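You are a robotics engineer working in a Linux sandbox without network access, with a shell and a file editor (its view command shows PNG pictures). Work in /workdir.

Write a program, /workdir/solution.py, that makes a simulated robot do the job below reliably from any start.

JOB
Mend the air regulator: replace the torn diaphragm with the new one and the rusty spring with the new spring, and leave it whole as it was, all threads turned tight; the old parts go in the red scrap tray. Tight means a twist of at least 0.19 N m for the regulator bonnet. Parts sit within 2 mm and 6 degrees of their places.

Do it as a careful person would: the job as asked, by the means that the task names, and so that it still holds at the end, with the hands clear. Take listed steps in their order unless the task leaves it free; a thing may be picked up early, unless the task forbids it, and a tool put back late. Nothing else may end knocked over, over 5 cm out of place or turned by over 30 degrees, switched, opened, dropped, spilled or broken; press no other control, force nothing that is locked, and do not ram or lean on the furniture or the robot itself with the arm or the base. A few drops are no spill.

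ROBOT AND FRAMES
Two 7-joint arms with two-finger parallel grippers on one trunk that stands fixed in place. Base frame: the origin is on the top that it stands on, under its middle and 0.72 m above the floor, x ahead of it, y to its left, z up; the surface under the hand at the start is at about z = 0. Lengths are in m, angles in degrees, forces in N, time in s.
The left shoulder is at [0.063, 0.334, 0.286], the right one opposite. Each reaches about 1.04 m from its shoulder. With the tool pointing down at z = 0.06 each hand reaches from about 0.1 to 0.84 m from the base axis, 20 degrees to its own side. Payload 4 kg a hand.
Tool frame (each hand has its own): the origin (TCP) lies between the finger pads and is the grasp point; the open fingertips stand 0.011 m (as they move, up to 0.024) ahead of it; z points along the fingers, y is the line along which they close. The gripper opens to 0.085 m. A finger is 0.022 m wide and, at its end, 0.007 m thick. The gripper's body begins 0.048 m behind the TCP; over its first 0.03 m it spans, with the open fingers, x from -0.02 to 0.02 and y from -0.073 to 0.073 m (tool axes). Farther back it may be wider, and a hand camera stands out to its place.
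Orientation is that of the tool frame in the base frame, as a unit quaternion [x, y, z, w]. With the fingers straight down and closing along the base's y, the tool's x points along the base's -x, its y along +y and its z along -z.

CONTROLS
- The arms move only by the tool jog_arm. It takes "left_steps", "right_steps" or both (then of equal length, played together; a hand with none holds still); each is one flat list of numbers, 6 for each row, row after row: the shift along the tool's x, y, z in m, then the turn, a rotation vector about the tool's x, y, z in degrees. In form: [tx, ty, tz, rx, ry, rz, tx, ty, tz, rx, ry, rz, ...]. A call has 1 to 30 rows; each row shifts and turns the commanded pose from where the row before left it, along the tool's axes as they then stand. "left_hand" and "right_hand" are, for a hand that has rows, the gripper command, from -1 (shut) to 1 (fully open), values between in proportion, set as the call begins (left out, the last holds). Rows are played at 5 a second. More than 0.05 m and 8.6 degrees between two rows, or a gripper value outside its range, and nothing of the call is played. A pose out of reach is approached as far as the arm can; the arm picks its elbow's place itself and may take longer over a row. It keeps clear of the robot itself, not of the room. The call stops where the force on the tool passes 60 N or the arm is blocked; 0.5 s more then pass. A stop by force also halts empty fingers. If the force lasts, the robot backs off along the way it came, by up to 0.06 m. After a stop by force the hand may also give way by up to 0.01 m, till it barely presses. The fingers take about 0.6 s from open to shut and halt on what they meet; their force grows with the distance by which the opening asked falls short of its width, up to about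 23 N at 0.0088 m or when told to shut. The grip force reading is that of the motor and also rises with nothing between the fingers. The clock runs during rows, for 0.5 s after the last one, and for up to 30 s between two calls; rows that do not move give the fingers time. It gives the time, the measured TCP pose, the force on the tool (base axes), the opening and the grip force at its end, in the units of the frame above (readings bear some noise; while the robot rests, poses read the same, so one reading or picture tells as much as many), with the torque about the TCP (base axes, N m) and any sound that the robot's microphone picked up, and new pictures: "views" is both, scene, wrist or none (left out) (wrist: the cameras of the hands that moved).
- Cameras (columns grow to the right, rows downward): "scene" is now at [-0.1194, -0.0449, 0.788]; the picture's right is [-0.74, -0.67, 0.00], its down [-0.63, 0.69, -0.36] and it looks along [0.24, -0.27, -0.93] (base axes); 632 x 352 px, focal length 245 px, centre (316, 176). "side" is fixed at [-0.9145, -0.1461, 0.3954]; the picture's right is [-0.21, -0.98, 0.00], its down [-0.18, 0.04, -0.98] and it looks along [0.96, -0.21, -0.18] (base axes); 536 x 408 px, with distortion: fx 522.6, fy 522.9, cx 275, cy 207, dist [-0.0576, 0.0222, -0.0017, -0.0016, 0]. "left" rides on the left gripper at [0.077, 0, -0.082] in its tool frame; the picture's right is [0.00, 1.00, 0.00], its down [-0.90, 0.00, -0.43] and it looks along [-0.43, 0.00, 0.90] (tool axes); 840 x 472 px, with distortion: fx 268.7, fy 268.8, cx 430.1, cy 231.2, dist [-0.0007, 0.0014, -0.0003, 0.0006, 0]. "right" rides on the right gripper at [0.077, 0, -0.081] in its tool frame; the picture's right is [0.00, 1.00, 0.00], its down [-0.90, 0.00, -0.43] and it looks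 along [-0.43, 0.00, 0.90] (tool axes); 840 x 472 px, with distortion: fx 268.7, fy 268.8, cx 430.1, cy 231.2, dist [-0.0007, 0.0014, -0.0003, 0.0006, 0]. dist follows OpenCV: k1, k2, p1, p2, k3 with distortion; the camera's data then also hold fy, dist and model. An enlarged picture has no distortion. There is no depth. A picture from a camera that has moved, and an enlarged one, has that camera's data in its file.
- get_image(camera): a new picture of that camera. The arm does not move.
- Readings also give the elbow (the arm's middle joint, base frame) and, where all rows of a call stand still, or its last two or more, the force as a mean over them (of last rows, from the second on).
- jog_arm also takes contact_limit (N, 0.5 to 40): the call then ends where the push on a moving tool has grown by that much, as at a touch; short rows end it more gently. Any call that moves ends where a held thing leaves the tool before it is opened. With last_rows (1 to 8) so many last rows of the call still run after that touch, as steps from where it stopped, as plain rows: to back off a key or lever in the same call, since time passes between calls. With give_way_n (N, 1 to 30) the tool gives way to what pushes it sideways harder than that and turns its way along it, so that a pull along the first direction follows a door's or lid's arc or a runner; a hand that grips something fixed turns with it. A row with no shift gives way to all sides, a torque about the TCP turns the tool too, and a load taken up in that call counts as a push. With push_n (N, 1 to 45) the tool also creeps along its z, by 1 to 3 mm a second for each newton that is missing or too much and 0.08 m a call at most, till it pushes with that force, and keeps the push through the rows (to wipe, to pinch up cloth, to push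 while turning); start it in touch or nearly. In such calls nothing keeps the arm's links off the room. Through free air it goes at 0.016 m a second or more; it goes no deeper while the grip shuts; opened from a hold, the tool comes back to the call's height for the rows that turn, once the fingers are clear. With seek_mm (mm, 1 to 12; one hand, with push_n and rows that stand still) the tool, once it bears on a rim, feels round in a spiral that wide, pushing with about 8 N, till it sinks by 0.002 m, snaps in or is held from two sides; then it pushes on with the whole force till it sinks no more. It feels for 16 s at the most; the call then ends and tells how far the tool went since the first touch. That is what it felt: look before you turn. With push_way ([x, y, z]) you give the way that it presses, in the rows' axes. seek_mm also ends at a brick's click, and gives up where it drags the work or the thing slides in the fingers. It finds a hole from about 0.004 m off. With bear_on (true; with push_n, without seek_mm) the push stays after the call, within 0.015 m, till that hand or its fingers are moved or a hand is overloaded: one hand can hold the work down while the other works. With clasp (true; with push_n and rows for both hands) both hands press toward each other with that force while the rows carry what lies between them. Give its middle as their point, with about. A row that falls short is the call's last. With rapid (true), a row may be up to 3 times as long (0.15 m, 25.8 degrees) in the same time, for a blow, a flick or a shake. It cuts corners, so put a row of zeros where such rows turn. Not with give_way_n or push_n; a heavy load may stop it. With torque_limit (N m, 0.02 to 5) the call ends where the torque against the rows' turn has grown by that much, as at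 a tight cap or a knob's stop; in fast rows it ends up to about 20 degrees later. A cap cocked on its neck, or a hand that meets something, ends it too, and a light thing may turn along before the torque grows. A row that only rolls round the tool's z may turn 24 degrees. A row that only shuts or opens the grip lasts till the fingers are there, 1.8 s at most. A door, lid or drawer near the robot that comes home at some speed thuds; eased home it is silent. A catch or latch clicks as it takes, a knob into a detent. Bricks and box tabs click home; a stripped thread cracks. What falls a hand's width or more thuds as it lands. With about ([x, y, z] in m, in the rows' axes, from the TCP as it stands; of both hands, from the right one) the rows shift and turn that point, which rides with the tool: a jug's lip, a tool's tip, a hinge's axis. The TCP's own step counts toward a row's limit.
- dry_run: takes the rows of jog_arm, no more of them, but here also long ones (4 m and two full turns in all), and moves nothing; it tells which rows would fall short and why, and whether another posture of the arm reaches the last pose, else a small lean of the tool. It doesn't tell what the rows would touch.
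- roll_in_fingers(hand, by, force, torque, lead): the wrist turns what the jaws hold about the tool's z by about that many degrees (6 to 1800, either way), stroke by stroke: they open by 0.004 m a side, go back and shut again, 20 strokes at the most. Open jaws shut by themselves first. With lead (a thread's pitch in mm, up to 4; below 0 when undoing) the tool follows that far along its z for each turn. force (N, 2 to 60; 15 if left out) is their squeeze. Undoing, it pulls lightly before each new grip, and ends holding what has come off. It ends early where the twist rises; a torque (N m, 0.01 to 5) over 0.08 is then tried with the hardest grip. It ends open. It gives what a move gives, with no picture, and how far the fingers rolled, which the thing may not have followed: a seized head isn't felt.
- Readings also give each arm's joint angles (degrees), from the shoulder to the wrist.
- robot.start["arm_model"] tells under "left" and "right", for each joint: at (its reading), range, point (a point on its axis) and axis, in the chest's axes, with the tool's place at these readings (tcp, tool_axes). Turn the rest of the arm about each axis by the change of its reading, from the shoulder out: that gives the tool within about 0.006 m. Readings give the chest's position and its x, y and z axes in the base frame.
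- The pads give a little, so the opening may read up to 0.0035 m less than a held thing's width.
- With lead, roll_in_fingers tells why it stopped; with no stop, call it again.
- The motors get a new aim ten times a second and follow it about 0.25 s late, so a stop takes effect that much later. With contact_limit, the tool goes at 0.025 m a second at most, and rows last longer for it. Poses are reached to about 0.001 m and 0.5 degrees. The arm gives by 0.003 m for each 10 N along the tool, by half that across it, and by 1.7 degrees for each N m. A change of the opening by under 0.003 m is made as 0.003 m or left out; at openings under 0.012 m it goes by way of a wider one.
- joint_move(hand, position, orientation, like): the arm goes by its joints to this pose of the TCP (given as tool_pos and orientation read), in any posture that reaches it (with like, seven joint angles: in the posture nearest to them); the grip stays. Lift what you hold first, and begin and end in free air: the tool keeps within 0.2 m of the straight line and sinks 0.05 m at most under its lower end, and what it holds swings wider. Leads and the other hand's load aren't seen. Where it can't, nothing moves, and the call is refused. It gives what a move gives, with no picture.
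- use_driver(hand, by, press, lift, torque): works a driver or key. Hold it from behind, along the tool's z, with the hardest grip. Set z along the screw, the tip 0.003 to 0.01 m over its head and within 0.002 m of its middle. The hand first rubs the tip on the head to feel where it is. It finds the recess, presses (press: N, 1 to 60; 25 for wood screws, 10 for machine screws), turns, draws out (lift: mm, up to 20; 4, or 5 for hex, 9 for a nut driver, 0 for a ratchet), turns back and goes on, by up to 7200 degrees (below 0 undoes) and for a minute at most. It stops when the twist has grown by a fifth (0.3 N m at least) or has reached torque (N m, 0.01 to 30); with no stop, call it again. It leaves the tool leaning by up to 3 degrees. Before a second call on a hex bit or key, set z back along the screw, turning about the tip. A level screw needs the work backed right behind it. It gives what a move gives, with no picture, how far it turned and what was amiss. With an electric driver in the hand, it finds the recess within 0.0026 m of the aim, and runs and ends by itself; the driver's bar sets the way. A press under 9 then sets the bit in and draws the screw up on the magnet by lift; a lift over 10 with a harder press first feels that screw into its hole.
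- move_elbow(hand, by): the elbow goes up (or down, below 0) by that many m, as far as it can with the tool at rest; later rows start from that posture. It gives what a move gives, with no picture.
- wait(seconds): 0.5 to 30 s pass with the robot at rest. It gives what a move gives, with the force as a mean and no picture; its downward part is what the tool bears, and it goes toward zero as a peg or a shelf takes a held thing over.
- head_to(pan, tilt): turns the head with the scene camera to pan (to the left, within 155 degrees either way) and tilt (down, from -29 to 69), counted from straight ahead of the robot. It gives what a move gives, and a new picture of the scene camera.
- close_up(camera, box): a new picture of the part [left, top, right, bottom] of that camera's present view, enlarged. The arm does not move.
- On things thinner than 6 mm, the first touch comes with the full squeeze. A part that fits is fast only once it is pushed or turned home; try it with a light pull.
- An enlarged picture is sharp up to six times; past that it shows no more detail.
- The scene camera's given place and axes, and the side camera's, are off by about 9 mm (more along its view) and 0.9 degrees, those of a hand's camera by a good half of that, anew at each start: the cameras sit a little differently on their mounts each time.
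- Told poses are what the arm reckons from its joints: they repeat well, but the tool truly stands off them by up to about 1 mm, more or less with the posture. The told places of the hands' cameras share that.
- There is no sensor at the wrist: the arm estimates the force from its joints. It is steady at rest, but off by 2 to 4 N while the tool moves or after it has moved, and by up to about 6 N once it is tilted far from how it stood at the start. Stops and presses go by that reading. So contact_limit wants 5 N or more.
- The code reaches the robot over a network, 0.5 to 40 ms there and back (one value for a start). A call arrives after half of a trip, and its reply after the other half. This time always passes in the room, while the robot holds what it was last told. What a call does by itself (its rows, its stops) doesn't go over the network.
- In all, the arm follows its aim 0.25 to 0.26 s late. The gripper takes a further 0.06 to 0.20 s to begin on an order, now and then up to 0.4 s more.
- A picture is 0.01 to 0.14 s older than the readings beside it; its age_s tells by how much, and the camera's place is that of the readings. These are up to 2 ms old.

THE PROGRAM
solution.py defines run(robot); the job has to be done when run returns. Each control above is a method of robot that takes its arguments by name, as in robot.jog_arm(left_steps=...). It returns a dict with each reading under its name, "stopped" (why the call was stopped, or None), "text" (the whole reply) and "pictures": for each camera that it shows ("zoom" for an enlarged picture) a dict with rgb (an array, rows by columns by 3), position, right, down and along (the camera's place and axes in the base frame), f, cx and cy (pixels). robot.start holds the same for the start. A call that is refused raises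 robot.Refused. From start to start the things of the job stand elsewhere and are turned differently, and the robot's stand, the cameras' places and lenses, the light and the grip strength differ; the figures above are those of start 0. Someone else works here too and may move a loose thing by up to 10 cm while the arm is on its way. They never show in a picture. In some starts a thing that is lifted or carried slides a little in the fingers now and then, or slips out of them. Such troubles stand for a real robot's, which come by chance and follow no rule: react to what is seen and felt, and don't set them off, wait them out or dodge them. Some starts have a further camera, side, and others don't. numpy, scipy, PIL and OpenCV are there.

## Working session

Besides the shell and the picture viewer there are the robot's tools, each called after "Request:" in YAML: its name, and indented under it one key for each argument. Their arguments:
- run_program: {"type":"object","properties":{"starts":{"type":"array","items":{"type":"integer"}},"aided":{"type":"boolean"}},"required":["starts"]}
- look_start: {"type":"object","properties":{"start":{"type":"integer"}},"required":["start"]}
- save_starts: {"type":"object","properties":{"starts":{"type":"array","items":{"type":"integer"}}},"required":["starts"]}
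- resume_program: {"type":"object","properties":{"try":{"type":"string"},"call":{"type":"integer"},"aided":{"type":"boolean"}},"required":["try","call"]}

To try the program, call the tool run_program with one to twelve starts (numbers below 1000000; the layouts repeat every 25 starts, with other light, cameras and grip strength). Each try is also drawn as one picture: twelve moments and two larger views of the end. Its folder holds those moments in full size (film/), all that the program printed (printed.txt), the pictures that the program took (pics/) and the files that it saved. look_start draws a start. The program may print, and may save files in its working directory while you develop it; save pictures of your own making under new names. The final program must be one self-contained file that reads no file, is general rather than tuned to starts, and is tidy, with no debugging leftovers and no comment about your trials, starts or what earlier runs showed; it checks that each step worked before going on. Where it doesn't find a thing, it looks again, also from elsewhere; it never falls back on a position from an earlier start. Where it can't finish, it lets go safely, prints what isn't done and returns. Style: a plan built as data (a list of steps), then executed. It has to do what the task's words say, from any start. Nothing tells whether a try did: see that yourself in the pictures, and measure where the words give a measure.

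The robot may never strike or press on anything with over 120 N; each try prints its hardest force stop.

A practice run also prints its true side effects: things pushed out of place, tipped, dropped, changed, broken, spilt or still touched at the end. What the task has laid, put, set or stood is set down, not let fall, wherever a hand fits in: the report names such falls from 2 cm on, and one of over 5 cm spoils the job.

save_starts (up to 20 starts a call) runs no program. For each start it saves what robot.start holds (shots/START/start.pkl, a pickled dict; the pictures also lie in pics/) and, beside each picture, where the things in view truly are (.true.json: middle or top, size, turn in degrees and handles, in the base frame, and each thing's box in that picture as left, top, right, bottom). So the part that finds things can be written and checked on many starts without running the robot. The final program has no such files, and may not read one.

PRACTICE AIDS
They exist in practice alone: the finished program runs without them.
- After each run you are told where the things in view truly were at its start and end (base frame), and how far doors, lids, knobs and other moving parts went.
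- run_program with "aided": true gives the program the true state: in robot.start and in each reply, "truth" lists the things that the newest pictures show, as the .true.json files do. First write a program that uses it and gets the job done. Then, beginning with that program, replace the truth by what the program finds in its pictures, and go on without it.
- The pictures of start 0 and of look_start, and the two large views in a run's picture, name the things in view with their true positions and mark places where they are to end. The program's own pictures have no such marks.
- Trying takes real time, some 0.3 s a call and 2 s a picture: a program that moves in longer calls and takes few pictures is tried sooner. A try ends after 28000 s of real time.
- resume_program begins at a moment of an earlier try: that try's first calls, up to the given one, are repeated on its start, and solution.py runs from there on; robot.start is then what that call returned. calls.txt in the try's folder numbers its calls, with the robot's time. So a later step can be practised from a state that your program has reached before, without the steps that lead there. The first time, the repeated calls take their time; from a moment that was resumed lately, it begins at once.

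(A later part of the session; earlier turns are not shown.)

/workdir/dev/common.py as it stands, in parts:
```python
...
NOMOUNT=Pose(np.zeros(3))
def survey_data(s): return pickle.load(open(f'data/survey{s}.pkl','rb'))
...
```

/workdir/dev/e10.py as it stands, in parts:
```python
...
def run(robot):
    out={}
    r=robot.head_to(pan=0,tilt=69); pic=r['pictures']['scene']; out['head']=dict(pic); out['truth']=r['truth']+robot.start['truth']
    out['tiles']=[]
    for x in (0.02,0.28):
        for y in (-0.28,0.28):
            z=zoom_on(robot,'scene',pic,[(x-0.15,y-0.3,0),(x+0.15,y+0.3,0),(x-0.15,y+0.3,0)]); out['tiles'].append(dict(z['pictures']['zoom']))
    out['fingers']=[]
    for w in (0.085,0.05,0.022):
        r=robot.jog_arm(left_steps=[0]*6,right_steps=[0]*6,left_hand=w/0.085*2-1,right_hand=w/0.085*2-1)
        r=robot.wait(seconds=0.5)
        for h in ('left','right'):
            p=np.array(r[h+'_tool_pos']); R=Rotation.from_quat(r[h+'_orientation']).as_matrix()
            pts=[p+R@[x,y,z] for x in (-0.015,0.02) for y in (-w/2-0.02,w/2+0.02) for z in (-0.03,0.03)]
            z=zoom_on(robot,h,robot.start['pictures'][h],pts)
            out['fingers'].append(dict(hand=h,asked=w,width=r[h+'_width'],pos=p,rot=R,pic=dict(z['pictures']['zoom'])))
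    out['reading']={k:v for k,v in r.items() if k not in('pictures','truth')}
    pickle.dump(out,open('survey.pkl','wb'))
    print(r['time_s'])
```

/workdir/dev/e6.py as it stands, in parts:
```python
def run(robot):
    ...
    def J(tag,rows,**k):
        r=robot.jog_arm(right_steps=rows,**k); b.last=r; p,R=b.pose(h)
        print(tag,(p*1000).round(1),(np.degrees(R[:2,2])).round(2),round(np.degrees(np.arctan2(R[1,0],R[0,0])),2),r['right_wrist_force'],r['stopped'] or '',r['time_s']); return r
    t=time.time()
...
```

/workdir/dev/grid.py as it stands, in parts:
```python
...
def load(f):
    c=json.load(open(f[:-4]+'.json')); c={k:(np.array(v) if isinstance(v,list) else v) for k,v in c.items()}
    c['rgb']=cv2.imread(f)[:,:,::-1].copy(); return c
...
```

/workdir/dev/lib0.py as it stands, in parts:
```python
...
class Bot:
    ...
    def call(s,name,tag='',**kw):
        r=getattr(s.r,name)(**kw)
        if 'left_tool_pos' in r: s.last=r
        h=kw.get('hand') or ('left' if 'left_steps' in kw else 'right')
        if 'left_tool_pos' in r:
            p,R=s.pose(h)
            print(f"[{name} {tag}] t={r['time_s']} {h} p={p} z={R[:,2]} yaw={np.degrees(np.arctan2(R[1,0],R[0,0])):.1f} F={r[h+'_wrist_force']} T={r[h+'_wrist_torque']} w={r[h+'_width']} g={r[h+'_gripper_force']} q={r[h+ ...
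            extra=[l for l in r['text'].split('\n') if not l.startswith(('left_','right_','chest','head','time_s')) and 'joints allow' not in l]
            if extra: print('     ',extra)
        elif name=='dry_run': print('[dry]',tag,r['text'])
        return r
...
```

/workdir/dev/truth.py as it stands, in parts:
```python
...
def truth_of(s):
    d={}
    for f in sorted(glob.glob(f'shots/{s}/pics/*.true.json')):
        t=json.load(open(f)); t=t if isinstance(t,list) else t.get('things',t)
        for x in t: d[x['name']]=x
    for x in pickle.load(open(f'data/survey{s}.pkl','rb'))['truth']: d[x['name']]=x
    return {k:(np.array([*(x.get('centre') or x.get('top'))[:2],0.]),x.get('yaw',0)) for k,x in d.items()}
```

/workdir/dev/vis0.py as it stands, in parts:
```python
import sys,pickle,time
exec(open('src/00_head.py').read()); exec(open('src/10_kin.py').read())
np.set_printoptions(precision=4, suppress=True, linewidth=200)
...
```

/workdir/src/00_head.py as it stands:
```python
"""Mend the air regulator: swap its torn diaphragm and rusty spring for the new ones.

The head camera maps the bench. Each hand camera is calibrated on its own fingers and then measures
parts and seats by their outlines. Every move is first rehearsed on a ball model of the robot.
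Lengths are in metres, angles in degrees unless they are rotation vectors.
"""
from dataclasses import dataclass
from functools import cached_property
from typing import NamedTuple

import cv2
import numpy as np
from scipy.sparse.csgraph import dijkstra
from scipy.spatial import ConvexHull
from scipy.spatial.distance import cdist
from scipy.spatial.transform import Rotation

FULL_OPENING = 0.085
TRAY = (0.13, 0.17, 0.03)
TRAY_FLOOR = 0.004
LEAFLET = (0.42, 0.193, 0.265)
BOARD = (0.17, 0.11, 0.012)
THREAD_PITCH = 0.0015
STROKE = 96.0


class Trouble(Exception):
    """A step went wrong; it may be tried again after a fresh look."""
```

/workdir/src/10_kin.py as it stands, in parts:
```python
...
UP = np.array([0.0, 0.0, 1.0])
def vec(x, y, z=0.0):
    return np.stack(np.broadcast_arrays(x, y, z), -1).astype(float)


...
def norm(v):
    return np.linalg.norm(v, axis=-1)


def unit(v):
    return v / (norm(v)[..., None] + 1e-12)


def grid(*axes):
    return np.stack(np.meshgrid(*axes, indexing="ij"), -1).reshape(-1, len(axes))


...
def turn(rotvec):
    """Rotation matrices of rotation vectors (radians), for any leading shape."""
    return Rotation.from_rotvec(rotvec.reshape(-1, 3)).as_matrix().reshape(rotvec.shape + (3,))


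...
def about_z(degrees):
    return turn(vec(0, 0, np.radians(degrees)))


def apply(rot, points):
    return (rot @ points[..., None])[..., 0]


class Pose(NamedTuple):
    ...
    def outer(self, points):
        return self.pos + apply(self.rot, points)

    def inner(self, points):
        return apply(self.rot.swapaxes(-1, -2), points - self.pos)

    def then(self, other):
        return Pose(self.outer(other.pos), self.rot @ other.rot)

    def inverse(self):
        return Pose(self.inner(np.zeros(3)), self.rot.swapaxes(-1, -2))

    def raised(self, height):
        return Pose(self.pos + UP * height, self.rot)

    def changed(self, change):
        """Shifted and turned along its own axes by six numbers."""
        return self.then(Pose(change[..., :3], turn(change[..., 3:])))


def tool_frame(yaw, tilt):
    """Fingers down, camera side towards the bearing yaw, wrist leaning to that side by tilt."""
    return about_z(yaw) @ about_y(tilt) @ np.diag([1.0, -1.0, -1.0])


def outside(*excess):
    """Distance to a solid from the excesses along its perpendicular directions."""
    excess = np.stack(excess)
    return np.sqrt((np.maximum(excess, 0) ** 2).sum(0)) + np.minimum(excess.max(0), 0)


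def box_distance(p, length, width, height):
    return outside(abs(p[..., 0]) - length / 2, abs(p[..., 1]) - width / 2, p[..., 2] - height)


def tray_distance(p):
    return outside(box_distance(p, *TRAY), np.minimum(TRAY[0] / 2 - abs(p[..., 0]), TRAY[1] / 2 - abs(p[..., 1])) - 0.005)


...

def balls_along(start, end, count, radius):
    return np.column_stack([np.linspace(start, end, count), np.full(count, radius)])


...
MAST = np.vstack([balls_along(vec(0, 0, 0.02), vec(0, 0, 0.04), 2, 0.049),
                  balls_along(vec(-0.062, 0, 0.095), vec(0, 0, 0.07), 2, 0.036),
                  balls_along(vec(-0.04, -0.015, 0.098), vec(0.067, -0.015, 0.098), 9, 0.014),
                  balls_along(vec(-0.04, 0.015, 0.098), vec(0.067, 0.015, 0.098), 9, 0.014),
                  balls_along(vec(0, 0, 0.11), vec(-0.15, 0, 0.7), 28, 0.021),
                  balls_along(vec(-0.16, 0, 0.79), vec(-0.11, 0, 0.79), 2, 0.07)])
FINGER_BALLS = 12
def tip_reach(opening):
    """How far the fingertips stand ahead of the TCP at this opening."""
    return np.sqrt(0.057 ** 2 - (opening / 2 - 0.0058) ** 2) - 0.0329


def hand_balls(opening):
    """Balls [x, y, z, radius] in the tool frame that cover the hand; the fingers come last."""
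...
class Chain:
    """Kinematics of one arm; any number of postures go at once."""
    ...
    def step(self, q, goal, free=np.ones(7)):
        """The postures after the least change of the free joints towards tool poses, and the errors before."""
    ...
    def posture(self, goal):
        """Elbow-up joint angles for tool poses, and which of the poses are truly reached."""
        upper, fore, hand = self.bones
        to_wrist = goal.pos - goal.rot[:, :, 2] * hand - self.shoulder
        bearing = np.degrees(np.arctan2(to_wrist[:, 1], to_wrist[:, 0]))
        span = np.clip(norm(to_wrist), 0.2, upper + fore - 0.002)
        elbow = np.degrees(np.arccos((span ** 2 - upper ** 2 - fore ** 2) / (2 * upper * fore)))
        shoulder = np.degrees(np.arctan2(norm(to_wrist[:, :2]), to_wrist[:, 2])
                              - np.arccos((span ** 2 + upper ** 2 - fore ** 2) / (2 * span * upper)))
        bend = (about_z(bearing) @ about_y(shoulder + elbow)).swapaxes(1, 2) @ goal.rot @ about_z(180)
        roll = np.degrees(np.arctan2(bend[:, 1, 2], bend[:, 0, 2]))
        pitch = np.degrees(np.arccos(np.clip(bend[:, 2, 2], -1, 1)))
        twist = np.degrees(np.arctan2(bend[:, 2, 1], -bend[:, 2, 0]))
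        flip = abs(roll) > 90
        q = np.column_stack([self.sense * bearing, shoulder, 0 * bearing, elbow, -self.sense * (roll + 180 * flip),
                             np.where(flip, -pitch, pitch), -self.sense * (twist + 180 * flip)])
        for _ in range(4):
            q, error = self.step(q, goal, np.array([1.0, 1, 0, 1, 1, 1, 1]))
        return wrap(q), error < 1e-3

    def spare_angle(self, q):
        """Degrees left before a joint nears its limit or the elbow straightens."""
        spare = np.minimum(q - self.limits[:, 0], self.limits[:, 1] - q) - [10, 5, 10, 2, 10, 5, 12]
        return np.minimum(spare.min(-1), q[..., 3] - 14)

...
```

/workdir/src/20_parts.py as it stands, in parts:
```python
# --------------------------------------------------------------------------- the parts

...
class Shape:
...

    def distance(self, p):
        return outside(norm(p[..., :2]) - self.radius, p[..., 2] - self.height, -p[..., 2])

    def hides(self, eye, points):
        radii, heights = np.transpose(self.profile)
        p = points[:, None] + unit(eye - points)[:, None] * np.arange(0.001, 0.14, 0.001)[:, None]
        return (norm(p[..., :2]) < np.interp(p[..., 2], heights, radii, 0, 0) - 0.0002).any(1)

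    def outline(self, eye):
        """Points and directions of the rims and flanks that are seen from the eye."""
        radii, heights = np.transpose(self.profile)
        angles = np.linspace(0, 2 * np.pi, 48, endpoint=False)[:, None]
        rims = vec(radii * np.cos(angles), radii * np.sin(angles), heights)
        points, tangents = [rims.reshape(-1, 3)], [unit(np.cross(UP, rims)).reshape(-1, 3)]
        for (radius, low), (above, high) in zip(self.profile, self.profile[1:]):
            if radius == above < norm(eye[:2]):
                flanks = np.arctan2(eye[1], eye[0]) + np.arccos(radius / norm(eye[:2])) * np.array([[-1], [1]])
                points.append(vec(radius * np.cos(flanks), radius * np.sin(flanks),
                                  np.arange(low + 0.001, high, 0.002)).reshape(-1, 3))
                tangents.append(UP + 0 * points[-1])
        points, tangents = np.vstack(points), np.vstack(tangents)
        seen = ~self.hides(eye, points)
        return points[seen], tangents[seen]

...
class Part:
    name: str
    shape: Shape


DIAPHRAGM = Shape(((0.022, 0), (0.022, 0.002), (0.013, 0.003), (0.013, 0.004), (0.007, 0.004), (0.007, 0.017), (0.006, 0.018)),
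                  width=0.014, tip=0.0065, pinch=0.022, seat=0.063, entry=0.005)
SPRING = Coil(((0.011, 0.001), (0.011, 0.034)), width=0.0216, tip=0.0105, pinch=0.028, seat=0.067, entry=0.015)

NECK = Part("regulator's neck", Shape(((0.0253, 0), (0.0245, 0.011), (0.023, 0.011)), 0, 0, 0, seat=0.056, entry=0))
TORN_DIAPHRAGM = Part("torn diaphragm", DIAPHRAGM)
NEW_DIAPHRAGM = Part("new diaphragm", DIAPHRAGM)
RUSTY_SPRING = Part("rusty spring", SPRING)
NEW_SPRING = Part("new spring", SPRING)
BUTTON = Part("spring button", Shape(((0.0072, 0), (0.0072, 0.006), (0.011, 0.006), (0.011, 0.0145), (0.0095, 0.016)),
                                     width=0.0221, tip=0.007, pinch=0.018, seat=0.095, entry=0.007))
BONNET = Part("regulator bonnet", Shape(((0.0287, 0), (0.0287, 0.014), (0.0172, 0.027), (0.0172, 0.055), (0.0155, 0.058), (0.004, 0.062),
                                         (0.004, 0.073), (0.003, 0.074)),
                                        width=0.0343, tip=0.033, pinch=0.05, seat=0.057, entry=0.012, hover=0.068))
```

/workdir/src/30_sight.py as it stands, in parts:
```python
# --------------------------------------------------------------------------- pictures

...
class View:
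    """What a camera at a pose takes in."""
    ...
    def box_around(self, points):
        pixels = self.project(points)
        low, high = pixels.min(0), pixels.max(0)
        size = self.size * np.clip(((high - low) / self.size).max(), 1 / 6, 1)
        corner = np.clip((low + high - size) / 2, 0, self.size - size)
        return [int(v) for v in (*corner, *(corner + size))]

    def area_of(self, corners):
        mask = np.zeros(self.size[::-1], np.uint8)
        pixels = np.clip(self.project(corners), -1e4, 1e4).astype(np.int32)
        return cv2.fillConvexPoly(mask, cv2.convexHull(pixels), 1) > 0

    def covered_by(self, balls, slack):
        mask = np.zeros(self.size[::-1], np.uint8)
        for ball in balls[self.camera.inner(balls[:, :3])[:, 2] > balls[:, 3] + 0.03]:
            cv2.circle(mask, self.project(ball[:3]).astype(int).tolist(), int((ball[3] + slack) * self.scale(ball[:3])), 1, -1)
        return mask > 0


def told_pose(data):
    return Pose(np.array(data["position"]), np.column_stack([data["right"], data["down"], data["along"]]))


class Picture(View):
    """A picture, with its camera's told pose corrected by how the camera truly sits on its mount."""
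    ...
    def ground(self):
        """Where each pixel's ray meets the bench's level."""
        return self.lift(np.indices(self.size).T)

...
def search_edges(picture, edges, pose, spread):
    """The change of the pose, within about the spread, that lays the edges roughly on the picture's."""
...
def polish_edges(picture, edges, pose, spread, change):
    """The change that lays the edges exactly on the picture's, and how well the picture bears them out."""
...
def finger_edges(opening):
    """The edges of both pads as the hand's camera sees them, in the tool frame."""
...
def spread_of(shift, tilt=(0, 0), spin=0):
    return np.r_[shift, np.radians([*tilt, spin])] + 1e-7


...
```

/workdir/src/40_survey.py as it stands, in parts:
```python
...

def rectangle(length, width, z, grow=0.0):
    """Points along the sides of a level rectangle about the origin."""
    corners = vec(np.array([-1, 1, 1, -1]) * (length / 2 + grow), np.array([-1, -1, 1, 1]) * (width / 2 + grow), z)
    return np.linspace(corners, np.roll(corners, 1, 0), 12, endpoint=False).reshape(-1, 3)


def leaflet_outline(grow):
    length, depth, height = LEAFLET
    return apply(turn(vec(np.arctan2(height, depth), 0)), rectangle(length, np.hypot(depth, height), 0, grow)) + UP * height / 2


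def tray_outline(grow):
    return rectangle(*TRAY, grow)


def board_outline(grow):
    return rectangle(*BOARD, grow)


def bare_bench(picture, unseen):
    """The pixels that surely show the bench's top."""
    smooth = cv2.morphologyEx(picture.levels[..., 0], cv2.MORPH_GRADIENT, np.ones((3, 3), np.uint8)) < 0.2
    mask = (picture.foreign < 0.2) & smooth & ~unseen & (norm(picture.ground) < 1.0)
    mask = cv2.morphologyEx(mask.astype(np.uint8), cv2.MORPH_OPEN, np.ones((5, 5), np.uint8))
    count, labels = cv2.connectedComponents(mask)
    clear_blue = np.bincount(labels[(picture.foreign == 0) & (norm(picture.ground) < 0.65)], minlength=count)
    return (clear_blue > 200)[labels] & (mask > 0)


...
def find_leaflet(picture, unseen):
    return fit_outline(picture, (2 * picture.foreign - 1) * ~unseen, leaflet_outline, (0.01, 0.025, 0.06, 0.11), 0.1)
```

View /tmp/m.png

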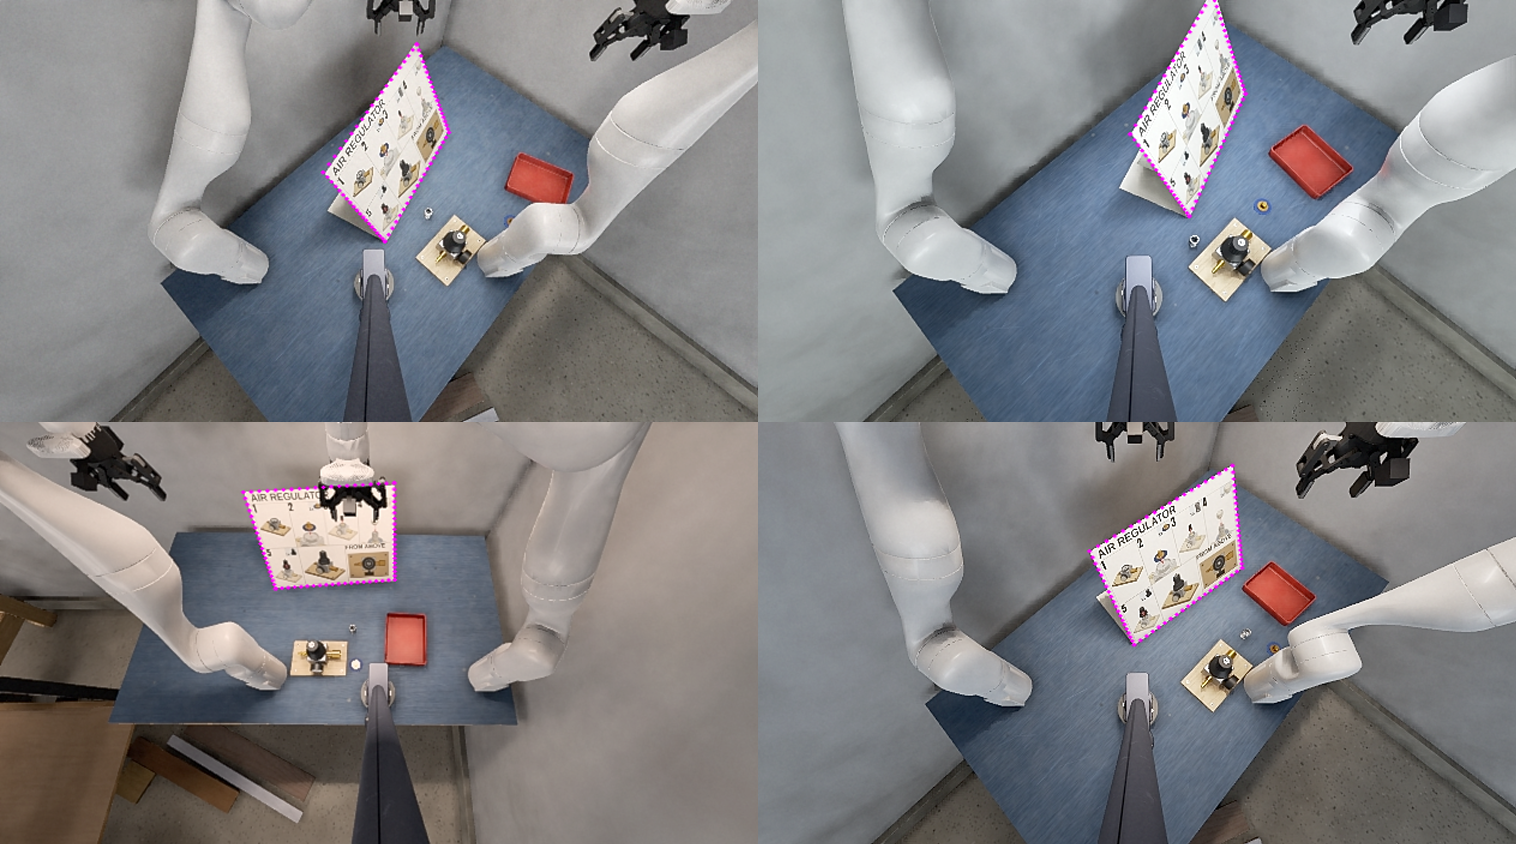

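```bash
cd /workdir && python - <<'EOF'
s=open('src/00_head.py').read()
s=s.replace('LEAFLET = (0.42, 0.193, 0.265)','LEAFLET_SIZE = (0.42, 0.153, 0.263)').replace('TRAY = (','TRAY_SIZE = (').replace('BOARD = (','BOARD_SIZE = (').replace('from typing import NamedTuple','from typing import Callable, NamedTuple')
open('src/00_head.py','w').write(s)

s=open('src/10_kin.py').read()
a=s.index('def tray_distance'); b=s.index('def balls_along')
s=s[:a]+'''def depth_inside(hull, points):
    """How far points lie within a convex polygon on the bench's level."""
    return -(points[..., :2] @ hull.equations[:, :2].T + hull.equations[:, 2]).max(-1)


def circle(radius, z, count):
    angles = np.linspace(0, 2 * np.pi, count, endpoint=False).reshape((-1,) + (1,) * np.ndim(radius))
    return vec(radius * np.cos(angles), radius * np.sin(angles), z)


def rectangle(length, width, z, grow=0.0):
    """Points along the sides of a level rectangle about the origin."""
    corners = vec(np.array([-1, 1, 1, -1]) * (length / 2 + grow), np.array([-1, -1, 1, 1]) * (width / 2 + grow), z)
    return np.linspace(corners, np.roll(corners, 1, 0), 12, endpoint=False).reshape(-1, 3)


'''+s[b:]
s=s.replace('''    return (rot @ points[..., None])[..., 0]''','''    return points @ rot.T if rot.ndim == 2 else (rot @ points[..., None])[..., 0]''')
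s=s.replace('''    def changed(self, change):''','''    def spun(self, degrees):
        """Turned about its own z."""
        return self.then(Pose(np.zeros(np.shape(degrees) + (3,)), about_z(degrees)))

    def at(self, index):
        return Pose(self.pos[index], self.rot[index])

    def changed(self, change):''')
open('src/10_kin.py','w').write(s)

s=open('src/20_parts.py').read()
s=s.replace('''        angles = np.linspace(0, 2 * np.pi, 48, endpoint=False)[:, None]
        rims = vec(radii * np.cos(angles), radii * np.sin(angles), heights)
''','''        rims = circle(radii, heights, 48)
''')
s=s.replace('''    def hides(self, eye, points):''','''    def grasp(self, tilt):
        """The tool's pose in the part's frame when it holds the part at a tilt."""
        rot = tool_frame(0, tilt)
        past_axis = (self.pinch - self.tip - 0.011 * abs(rot[2, 0])) / -rot[2, 2]
        return Pose(UP * self.pinch + rot[:, 2] * (past_axis - tip_reach(self.width)), rot)

    def hides(self, eye, points):''')
s=s.replace('''    name: str
    shape: Shape
''','''    name: str
    shape: Shape
    margin = 0.004

    def distance(self, p):
        return outside(norm(p[..., :2]) - self.shape.radius, p[..., 2] - self.shape.height, -p[..., 2])


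@dataclass(frozen=True, eq=False)
class Fixture:
    """A larger thing that stays where it is: its solid, the room to leave it, and the outline it is known by."""
    name: str
    distance: Callable
    margin: float
    outline: Callable


def tray_distance(p):
    length, width, _ = TRAY_SIZE
    return outside(box_distance(p, *TRAY_SIZE), np.minimum(length / 2 - abs(p[..., 0]), width / 2 - abs(p[..., 1])) - 0.005)


def regulator_distance(p):
    boxes = ((0.17, 0.122, 0.012), (0.142, 0.024, 0.047), (0.042, 0.122, 0.054), (0.056, 0.056, 0.056))
    return np.min([box_distance(p, *size) for size in boxes], axis=0)


def leaflet_distance(p):
    length, depth, height = LEAFLET_SIZE
    face = (p[..., 2] * depth - (p[..., 1] + depth / 2) * height) / np.hypot(depth, height)
    return outside(abs(p[..., 0]) - length / 2, np.maximum(face, outside(p[..., 1] - depth / 2 - 0.042, p[..., 2] - height)))


def leaflet_outline(grow):
    length, depth, height = LEAFLET_SIZE
    return apply(turn(vec(np.arctan2(height, depth), 0)), rectangle(length, np.hypot(depth, height), 0, grow)) + UP * height / 2


TRAY = Fixture("red scrap tray", tray_distance, 0.004, lambda grow: rectangle(*TRAY_SIZE, grow))
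REGULATOR = Fixture("regulator", regulator_distance, 0.004, lambda grow: rectangle(*BOARD_SIZE, grow))
LEAFLET = Fixture("leaflet", leaflet_distance, 0.02, leaflet_outline)
''')
s=s.replace('''    def distance(self, p):
        return outside(norm(p[..., :2]) - self.radius, p[..., 2] - self.height, -p[..., 2])

''','')
s=s.replace('# --------------------------------------------------------------------------- the parts','# --------------------------------------------------------------------------- the things')
open('src/20_parts.py','w').write(s)

s=open('src/40_survey.py').read()
a=s.index('def rectangle'); b=s.index('def bare_bench')
s=s[:a]+s[b:]
s=s.replace('tray_outline','TRAY.outline').replace('board_outline','REGULATOR.outline').replace('leaflet_outline','LEAFLET.outline')
open('src/40_survey.py','w').write(s)
EOF
cat > src/50_arm.py <<'EOF'
# --------------------------------------------------------------------------- the arms

class Arm:
    """One arm with its hand and camera. `aim` is the commanded pose, `pose` the measured one."""

    def __init__(self, robot, hand):
        self.robot, self.hand = robot, hand
        self.chain = Chain(robot.start, hand)
        self.note(robot.start)
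        self.home, self.aim = self.q, self.pose
        self.lens = robot.start["pictures"][hand]
        self.told_camera = self.pose.inverse().then(told_pose(self.lens))
        self.mount = Pose(np.zeros(3))
        self.held = self.grasp = None

    def note(self, reply):
        position, orientation, angles, self.width, force, torque = (reply[f"{self.hand}_{name}"] for name in (
            "tool_pos", "orientation", "joint angles", "width", "wrist_force", "wrist_torque"))
        self.pose = Pose(np.array(position), Rotation.from_quat(orientation).as_matrix())
        self.q, self.force, self.torque = np.array(angles), np.array(force), np.array(torque)
        return reply["stopped"]

    def in_tool(self):
        """The balls of the hand and of what it holds."""
        balls = hand_balls(self.width)
        if self.held:
            foot = self.grasp.inner(circle(self.held.shape.radius - 0.003, 0.006, 10))
            balls = np.vstack([balls, np.column_stack([foot, np.full(10, 0.008)])])
        return balls

    def balls(self, q):
        return self.chain.balls(q, self.in_tool())

    def glide(self, goal, step=0.01, turn_step=6.0, **limits):
        """Straight to a pose; tells whether something stopped the tool."""
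        start = self.aim
        shift, rotvec = goal.pos - start.pos, Rotation.from_matrix(start.rot.T @ goal.rot).as_rotvec()
        count = int(np.clip(np.ceil(max(norm(shift) / step, np.degrees(norm(rotvec)) / turn_step) - 0.01), 1, 30))
        rows = []
        for part in np.linspace(0, 1, count + 1)[1:]:
            way = self.aim.inverse().then(Pose(start.pos + shift * part, start.rot @ turn(rotvec * part)))
            row = np.r_[way.pos.round(4), Rotation.from_matrix(way.rot).as_rotvec(degrees=True).round(2)]
            self.aim = self.aim.changed(np.r_[row[:3], np.radians(row[3:])])
            rows += row.tolist()
        stopped = self.note(self.robot.jog_arm(**{f"{self.hand}_steps": rows}, **limits))
        if stopped:
            done = (self.pose.pos - start.pos) @ shift / norm(shift) ** 2 if norm(shift) > 0.002 else 0.5
            turned = Rotation.from_matrix(start.rot.T @ self.pose.rot).as_rotvec() @ unit(rotvec) if norm(rotvec) > 0.05 else 0
            self.aim = Pose(start.pos + shift * done, start.rot @ turn(unit(rotvec) * turned))
        if norm(self.aim.pos - self.pose.pos) > 0.008:
            self.aim = self.pose
            raise Trouble(f"the {self.hand} arm did not follow")
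        return bool(stopped)

    def swing(self, q, goal=None):
        """By the joints to a posture, or to the pose that this posture stands for."""
        self.aim = goal or self.chain.pose(q)
        if self.note(self.robot.joint_move(hand=self.hand, position=self.aim.pos.tolist(), like=q.tolist(),
                                           orientation=Rotation.from_matrix(self.aim.rot).as_quat().tolist())):
            self.aim = self.pose
            raise Trouble(f"the {self.hand} arm was stopped on its way")

    def open_to(self, width):
        self.note(self.robot.jog_arm(**{f"{self.hand}_steps": [0] * 6, f"{self.hand}_hand": 2 * width / FULL_OPENING - 1}))

    def view(self, pose):
        return View(self.lens, pose.then(self.told_camera).then(self.mount))

    def glance(self):
        return Picture(self.robot.get_image(camera=self.hand)["pictures"][self.hand], self.mount)

    def close_up(self, points):
        box = self.view(self.pose).box_around(points)
        return Picture(self.robot.close_up(camera=self.hand, box=box)["pictures"]["zoom"], self.mount)

    def calibrate(self):
        """Learns from the look of its own fingers how the camera truly sits on the hand."""
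        self.open_to(0.05)
        self.note(self.robot.wait(seconds=0.5))
        edges, spread = finger_edges(self.width), spread_of([0.005, 0.005, 0.007], (0.35, 0.35), 0.35)
        picture = self.close_up(self.pose.outer(grid((-0.02, 0.025), (-0.05, 0.05), (-0.03, 0.035))))
        change, support = polish_edges(picture, edges, self.pose, spread, search_edges(picture, edges, self.pose, spread))
        camera = self.told_camera.then(self.mount)
        self.mount = self.told_camera.inverse().then(Pose(np.zeros(3)).changed(change).inverse()).then(camera)
        return support


class Station(NamedTuple):
    """A way for an arm to reach a part: the spot is turned to the hand's side, the posture hovers over it."""
    mark: float
    arm: Arm
    spot: Pose
    grasp: Pose
    posture: np.ndarray


class Room:
    """Where everything has been seen to stand, and which moves that leaves free."""

    def __init__(self, arms):
        self.arms, self.places = arms, {}
        self.bench = self.walls = None

    def bound(self, bench):
        """The arms are kept over the bench and within the space that they took up at the start."""
        balls = np.vstack([arm.balls(arm.home) for arm in self.arms])
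        taken = balls[:, :3] + circle(balls[:, 3] + 0.005, 0, 8)
        self.bench = ConvexHull(bench[:, :2])
        self.walls = ConvexHull(np.vstack([bench, *taken])[:, :2])

    def robot_balls(self):
        return np.vstack([MAST] + [arm.balls(arm.q) for arm in self.arms])

    def distance(self, points, ignore=()):
        """How far points lie outside the room left for the things."""
        return np.min([thing.distance(pose.inner(points)) - thing.margin
                       for thing, pose in self.places.items() if thing not in ignore], axis=0)

    def spare(self, arm, q, in_tool, ignore=()):
        """For each posture and moving ball, its distance from anything it must not touch; the other arm is at home."""
        balls = arm.chain.balls(q, in_tool)
        link = np.r_[arm.chain.link, np.full(len(in_tool), 7)]
        centres, radii = balls[:, link > 1, :3], balls[0, link > 1, 3]
        robot = np.vstack([MAST] + [other.balls(other.home) for other in self.arms if other is not arm])
        to_robot = (cdist(centres.reshape(-1, 3), robot[:, :3]) - robot[:, 3]).min(1).reshape(centres.shape[:2])
        own = balls[:, None, link < 3]
        to_own = np.where(link[link > 1, None] > link[link < 3] + 2, norm(centres[:, :, None] - own[..., :3]) - own[..., 3], 1)
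        return np.min([np.minimum(to_robot, to_own.min(2)) - 0.01, centres[..., 2], depth_inside(self.walls, centres),
                       self.distance(centres, ignore)], axis=0) - radii

    def station(self, arm, shape, spots, grasp, ignore=(), sweep=0.0, costs=0.0):
        """The best way to bring a grasp down on one of the spots and turn it there by the sweep; free if marked over 0."""
        yaws = np.arange(0.0, 360.0, 10.0)
        which, yaws = grid(np.arange(len(spots)), yaws).T
        which = which.astype(int)
        spots = Pose(np.array([spot.pos for spot in spots]), np.array([spot.rot for spot in spots])).at(which).spun(yaws)
        postures, reached = arm.chain.posture(spots.then(grasp).raised(shape.hover))
        marks = np.where(reached, np.minimum(arm.chain.spare_angle(postures) / 15, 1), -9)
        in_tool, q = hand_balls(shape.width + APPROACH_GAP), postures.copy()
        path = [(height, 0) for height in np.linspace(shape.hover, 0, 3)] + [(0, a) for a in np.arange(sweep, 0, -12)[::-1]]
        for height, angle in path:
            free = np.flatnonzero(marks > 0)
            if len(free):
                goal = spots.at(free).spun(angle).then(grasp).raised(height)
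                for _ in range(3):
                    q[free], error = arm.chain.step(q[free], goal)
                spare = self.spare(arm, q[free], in_tool, ignore)
                spare[:, -FINGER_BALLS:] *= 5
                marks[free] = np.min([marks[free], spare.min(1) / 0.02, arm.chain.spare_angle(q[free]) / 15, 2 - error / 1e-3], axis=0)
        effort = (costs + np.zeros(which[-1] + 1))[which] + abs(postures - arm.q).max(1) / 1000
        marks = np.where(marks > 0, marks * np.exp(-effort), marks)
        best = marks.argmax()
        return Station(marks[best], arm, spots.at(best), grasp, postures[best])

    def lookouts(self, arm, middle, count):
        """Free postures with the hand well above the bench around a point, and their tool poses."""
        x, y, z, yaw, tilt = np.random.default_rng(0).uniform((-0.25, -0.3, 0.16, 0, -35), (0.3, 0.3, 0.42, 360, 35), (count, 5)).T
        poses = Pose(vec(x + middle[0], y + middle[1], z), tool_frame(yaw, tilt))
        q, reached = arm.chain.posture(poses)
        free = np.flatnonzero(reached & (arm.chain.spare_angle(q) > 0))
        free = free[self.spare(arm, q[free], arm.in_tool()).min(1) > 0.02]
        return q[free], poses.at(free)

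    def route(self, arm, goal):
        """The postures through which the arm swings to a goal, quickly and with room to spare."""
        in_tool, ends = arm.in_tool(), np.array([arm.q, goal])
        poses = arm.chain.pose(ends)
        nodes, lifted = [ends], ends
        for height in np.arange(0.04, 0.21, 0.04):
            for _ in range(3):
                lifted, _ = arm.chain.step(lifted, poses.raised(height))
            nodes.append(lifted[arm.chain.spare_angle(lifted) > -3])
        nodes = np.vstack(nodes + [self.lookouts(arm, poses.pos.mean(0), 1000)[0]])
        least = min(self.spare(arm, ends, in_tool).min() - 0.001, 0.002)
        costs, checked = cdist(nodes, nodes, "chebyshev") / SWING_SPEED + 1, set()
        for _ in range(300):
            lengths, before = dijkstra(costs, indices=0, return_predecessors=True)
            if lengths[1] > 1000:
                break
            path = [1]
            while path[0]:
                path.insert(0, before[path[0]])
            legs = set(zip(path, path[1:])) - checked
            if not legs:
                return nodes[path[1:]]
            for a, b in legs:
                q = np.linspace(nodes[a], nodes[b], int(abs(nodes[a] - nodes[b])[:6].max() + costs[a, b] * 3) + 2)
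                spare, tool = self.spare(arm, q, in_tool).min(1), arm.chain.pose(q).pos
                strays = (norm(tool - np.linspace(tool[0], tool[-1], len(q))).max() > 0.15
                          or tool[:, 2].min() < tool[[0, -1], 2].min() - 0.035)
                costs[a, b] += 1000 if strays or spare.min() < least else 30 * np.maximum(0.025 - spare, 0).sum()
                checked.add((a, b))
        raise Trouble(f"the {arm.hand} arm has no free way")

    def travel(self, arm, posture, pose=None):
        """Sends the other arm home and this one to a posture."""
        for other in self.arms:
            if other is not arm and abs(other.q - other.home).max() > 3:
                for q in self.route(other, other.home):
                    other.swing(q)
        *between, last = self.route(arm, posture)
        for q in between:
            arm.swing(q)
        arm.swing(last, pose)


EOF
sed -i 's/^STROKE = 96.0/STROKE = 96.0\nAPPROACH_GAP = 0.014\nSWING_SPEED = 19.0/' src/00_head.py
cat > dev/t_plan.py <<'EOF'
exec(open('/workdir/dev/common.py').read())
class Fake:
    def __init__(s,n): s.start=pickle.load(open(f'shots/{n}/start.pkl','rb'))
def room_of(s):
    d=survey_data(s); T=truth_of(s); r=Fake(s); arms=[Arm(r,h) for h in ('left','right')]; room=Room(arms)
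    pic=Picture(d['head'],NOMOUNT); robot=pic.covered_by(room.robot_balls(),0.003); bare=bare_bench(pic,robot)
    room.bound(pic.ground[bare]); P=lambda n:Pose(T[n][0],about_z(T[n][1]))
    room.places={TRAY:P('scrap'),REGULATOR:P('regulator bonnet'),NEW_DIAPHRAGM:P('new diaphragm'),NEW_SPRING:P('new spring')}
    unseen=robot|~pic.area_of(pic.ground[bare])|pic.area_of(P('scrap').outer(TRAY.outline(.02)))|pic.area_of(P('regulator bonnet').outer(np.vstack([REGULATOR.outline(.02),UP*.13])))
    room.places[LEAFLET]=find_leaflet(pic,unseen)
    return room
if __name__=='__main__':
  TILTS=(-30,-15,0,15,30,40)
  for s in map(int,sys.argv[1:]) if len(sys.argv)>1 else range(25):
    t0=time.time(); room=room_of(s); R=room.places[REGULATOR]; out=[]
    for arm in room.arms:
        arm.width=0.05
        out.append(f"{arm.hand[0]}: screw {max(room.station(arm,BONNET.shape,[R.raised(.057)],BONNET.shape.grasp(0),sweep=STROKE).mark,0):.2f}")
    print(s,*out)
    for name,shape,a,b,ign in (('tornD',DIAPHRAGM,[R.raised(.063)],[Pose(room.places[TRAY].outer(vec(0,y,.004))) for y in (-.03,.03)],()),('newD',DIAPHRAGM,[R.raised(.063)],[room.places[NEW_DIAPHRAGM]],(NEW_DIAPHRAGM,)),('newS',SPRING,[R.raised(.067)],[room.places[NEW_SPRING]],(NEW_SPRING,))):
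        print('     ',name,' | '.join(' '.join('%d/%d'%tuple(int(9.9*max(0,room.station(arm,shape,x,shape.grasp(t),ign).mark)+.99) for x in (a,b)) for t in TILTS) for arm in room.arms))
    print('      t',round(time.time()-t0,1))
EOF
python dev/t_plan.py
```

```text
0 l: screw 0.00 r: screw 0.00
      tornD 10/5 1/0 7/0 10/0 10/5 9/4 | 0/2 0/8 0/2 0/7 5/6 9/5
      newD 10/10 1/3 7/0 10/6 10/8 9/8 | 0/0 0/0 0/0 0/0 5/4 9/7
      newS 10/10 1/10 6/10 10/10 10/9 9/9 | 0/0 0/2 0/0 0/5 5/9 9/9
      t 0.8
1 l: screw 0.73 r: screw 0.22
      tornD 10/0 10/0 9/0 9/0 9/6 9/6 | 5/7 4/9 3/9 9/8 4/7 6/6
      newD 10/6 10/10 9/10 9/9 9/9 9/9 | 5/8 4/10 3/9 9/9 4/9 6/9
      newS 10/10 10/10 9/10 9/10 9/9 9/9 | 5/2 4/8 3/4 9/9 5/9 6/9
      t 1.1
2 l: screw 0.00 r: screw 0.00
      tornD 10/7 3/0 3/0 10/0 10/7 9/5 | 0/5 0/7 0/9 0/8 5/7 9/6
      newD 10/10 3/10 3/10 10/9 10/9 9/9 | 0/0 0/0 0/0 0/0 5/8 9/9
      newS 10/0 3/4 2/2 10/0 10/0 9/0 | 0/0 0/0 0/0 0/0 5/0 9/0
      t 0.9
3 l: screw 0.00 r: screw 0.77
      tornD 0/6 0/9 0/9 1/9 8/7 9/6 | 10/2 10/7 10/4 10/8 9/7 9/6
      newD 0/0 0/0 0/1 1/0 8/0 9/0 | 10/3 10/4 10/1 10/8 9/2 9/0
      newS 0/2 0/5 0/4 2/5 8/9 9/4 | 10/10 10/10 10/10 10/10 10/9 9/9
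      t 1.0
4 l: screw 0.73 r: screw 0.22
      tornD 10/0 10/0 9/0 9/2 9/5 9/5 | 5/6 4/8 2/8 9/8 4/5 6/5
      newD 10/3 10/10 9/6 9/9 9/9 9/9 | 5/10 4/9 2/9 9/9 4/9 6/9
      newS 10/8 10/10 9/10 9/10 9/9 9/9 | 5/10 4/10 3/9 9/9 5/9 6/9
      t 1.1
5 l: screw 0.00 r: screw 0.00
      tornD 10/6 3/0 7/0 10/0 10/6 9/5 | 0/4 0/8 0/6 0/8 5/7 9/5
      newD 10/2 3/0 7/0 10/5 10/2 9/8 | 0/0 0/0 0/0 0/0 5/3 9/7
      newS 10/10 2/8 7/8 10/6 10/8 9/9 | 0/0 0/0 0/0 0/0 5/6 9/9
      t 0.8
6 l: screw 0.00 r: screw 0.00
      tornD 10/7 2/0 3/0 10/0 10/6 9/5 | 0/3 0/7 0/6 0/7 5/6 9/4
      newD 10/5 2/0 3/0 10/6 10/9 9/9 | 0/0 0/0 0/0 0/0 5/2 9/6
      newS 10/0 2/0 3/0 10/0 10/0 9/0 | 0/0 0/0 0/0 0/0 5/0 9/0
      t 0.8
7 l: screw 0.00 r: screw 0.94
      tornD 0/0 2/3 0/0 4/6 9/7 9/6 | 10/7 10/0 10/0 10/0 10/6 9/5
      newD 0/0 2/0 0/0 4/0 9/5 9/8 | 10/8 10/10 10/0 10/9 10/7 9/6
      newS 1/1 2/5 0/3 4/5 9/8 9/7 | 10/10 10/10 10/10 10/10 10/9 9/9
      t 1.0
8 l: screw 0.73 r: screw 0.22
      tornD 10/0 10/0 9/0 9/2 9/7 9/5 | 5/7 4/9 3/9 9/9 4/6 6/5
      newD 10/10 10/10 9/10 9/10 9/9 9/9 | 5/2 4/9 3/4 9/9 4/9 6/9
      newS 10/4 10/7 9/7 9/9 9/9 9/9 | 5/9 4/10 3/9 9/9 5/9 6/9
      t 1.2
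9 l: screw 0.58 r: screw 0.00
      tornD 10/0 10/1 10/0 10/4 9/6 9/4 | 0/6 0/9 0/9 0/9 7/6 9/4
      newD 10/10 10/10 10/10 10/10 9/10 9/9 | 0/1 0/7 0/2 0/9 7/9 9/9
      newS 10/0 10/0 10/0 10/0 9/0 9/0 | 0/0 0/0 0/0 1/0 7/0 9/0
      t 1.0
10 l: screw 0.00 r: screw 0.00
      tornD 10/6 1/0 7/0 10/0 10/5 9/5 | 0/4 0/9 0/6 0/8 5/7 9/5
      newD 10/2 1/5 7/5 10/9 10/0 9/0 | 0/0 0/0 0/0 0/0 5/0 9/0
      newS 10/10 0/10 6/10 10/10 10/10 9/9 | 0/0 0/2 0/0 0/5 5/9 9/9
      t 0.9
11 l: screw 0.84 r: screw 0.00
      tornD 10/0 10/4 10/0 10/7 10/7 9/5 | 0/7 0/8 0/9 2/9 8/6 9/6
      newD 10/9 10/10 10/9 10/9 10/9 9/9 | 0/4 0/7 0/8 2/9 8/9 9/9
      newS 10/10 10/10 10/9 10/9 10/9 9/9 | 0/0 1/1 0/0 2/3 9/9 9/9
      t 1.0
12 l: screw 0.95 r: screw 0.00
      tornD 10/0 10/0 10/0 9/0 9/4 9/4 | 1/6 3/8 0/1 5/8 9/7 9/4
      newD 10/0 10/4 10/1 9/3 9/4 9/5 | 1/4 3/5 0/4 5/9 9/4 9/5
      newS 10/10 10/10 10/10 10/10 9/9 9/9 | 2/3 3/10 0/6 5/9 9/9 9/9
      t 1.0
13 l: screw 0.00 r: screw 0.00
      tornD 10/7 2/8 4/0 10/7 10/6 9/5 | 0/2 0/7 0/4 0/8 5/7 9/5
      newD 10/10 2/9 4/0 10/8 10/7 9/4 | 0/0 0/0 0/0 0/0 5/5 9/8
      newS 10/8 2/8 3/10 10/9 10/2 9/1 | 0/0 0/1 0/0 0/2 5/1 9/1
      t 0.9
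14 l: screw 0.00 r: screw 0.00
      tornD 10/7 2/3 7/0 10/0 10/5 9/4 | 0/2 0/7 0/3 0/8 5/7 9/5
      newD 10/5 2/0 7/0 10/7 10/9 9/9 | 0/0 0/0 0/0 0/0 5/2 9/7
      newS 10/1 1/8 7/9 10/9 10/0 9/0 | 0/0 0/1 0/0 0/0 5/0 9/0
      t 0.8
15 l: screw 0.00 r: screw 0.00
      tornD 10/7 1/8 7/0 10/6 10/6 9/6 | 0/1 0/7 0/3 0/8 5/7 9/5
      newD 10/7 1/0 7/0 10/7 10/8 9/6 | 0/0 0/0 0/0 0/0 5/2 9/7
      newS 10/10 1/10 6/10 10/10 10/9 9/9 | 0/0 0/0 0/0 0/3 5/9 9/9
      t 0.8
16 l: screw 0.00 r: screw 0.94
      tornD 0/0 2/4 0/0 4/7 9/7 9/6 | 10/6 10/0 10/0 10/0 10/5 9/5
      newD 0/0 2/0 0/0 4/3 9/9 9/9 | 10/10 10/10 10/10 10/10 10/8 9/9
      newS 1/0 2/0 0/0 4/2 9/8 9/7 | 10/10 10/7 10/4 10/6 10/9 9/0
      t 0.9
17 l: screw 0.10 r: screw 0.00
      tornD 2/0 3/0 1/0 2/0 1/0 0/0 | 1/0 3/0 0/0 4/3 8/6 9/5
      newD 2/0 3/0 1/0 2/0 1/0 0/0 | 1/0 3/0 0/0 4/0 8/6 9/9
      newS 3/0 3/0 1/0 2/0 1/0 0/0 | 2/0 3/0 0/0 4/0 8/0 9/3
      t 0.8
18 l: screw 0.56 r: screw 0.00
      tornD 10/0 10/0 10/0 10/3 9/6 9/4 | 0/5 0/9 0/9 0/8 7/6 9/5
      newD 10/10 10/10 10/10 10/10 9/9 9/9 | 0/3 0/10 0/7 0/9 7/9 9/9
      newS 10/5 10/5 10/0 10/6 9/9 9/9 | 0/7 0/5 0/0 1/7 7/9 9/9
      t 1.0
19 l: screw 0.73 r: screw 0.22
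      tornD 10/0 10/0 9/0 9/3 9/6 9/5 | 5/6 4/9 3/9 9/9 4/6 6/5
      newD 10/6 10/7 9/9 9/7 9/9 9/9 | 5/7 4/7 3/8 9/9 4/9 6/9
      newS 10/10 10/10 9/10 9/9 9/9 9/9 | 5/3 4/10 3/6 9/9 5/9 6/9
      t 1.1
20 l: screw 0.73 r: screw 0.22
      tornD 10/0 10/0 9/0 9/2 9/6 9/5 | 5/7 4/8 3/9 9/9 4/6 6/5
      newD 10/10 10/10 9/10 9/10 9/9 9/9 | 5/6 4/10 3/10 9/10 4/9 6/9
      newS 10/1 10/3 9/0 9/3 9/3 9/2 | 5/3 4/3 3/0 9/6 5/6 6/3
      t 1.1
21 l: screw 0.94 r: screw 0.00
      tornD 10/0 10/0 10/0 9/0 9/6 9/5 | 1/7 3/8 0/8 5/8 9/7 9/6
      newD 10/10 10/10 10/9 9/9 9/9 9/9 | 1/1 3/6 0/3 5/8 9/9 9/9
      newS 10/10 10/10 10/10 9/10 9/9 9/9 | 2/0 4/2 0/0 5/5 9/9 9/9
      t 1.0
22 l: screw 0.67 r: screw 0.69
      tornD 10/0 10/3 10/0 9/6 9/7 9/6 | 9/6 9/8 8/8 9/8 9/7 9/4
      newD 10/7 10/10 10/10 9/10 9/9 9/9 | 9/10 9/10 8/9 9/9 9/9 9/9
      newS 10/5 10/6 10/8 9/9 9/5 9/6 | 10/0 9/1 8/0 9/1 9/0 9/0
      t 1.1
23 l: screw 0.00 r: screw 0.00
      tornD 10/7 1/0 7/0 10/0 10/5 9/4 | 0/1 0/7 0/3 0/8 5/7 9/6
      newD 10/0 1/1 7/0 10/1 10/0 9/0 | 0/0 0/0 0/0 0/0 5/0 9/0
      newS 10/8 0/8 6/10 10/10 10/6 9/4 | 0/0 0/2 0/0 0/0 5/1 9/2
      t 0.9
24 l: screw 0.00 r: screw 0.00
      tornD 10/8 1/5 7/0 10/4 10/7 9/6 | 0/6 0/8 0/8 0/9 5/7 9/6
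      newD 10/3 1/0 7/0 10/0 10/8 9/8 | 0/0 0/0 0/0 0/0 5/6 9/2
      newS 10/10 1/10 6/10 10/10 10/9 9/9 | 0/0 0/6 0/1 0/9 5/9 9/9
      t 0.9
```

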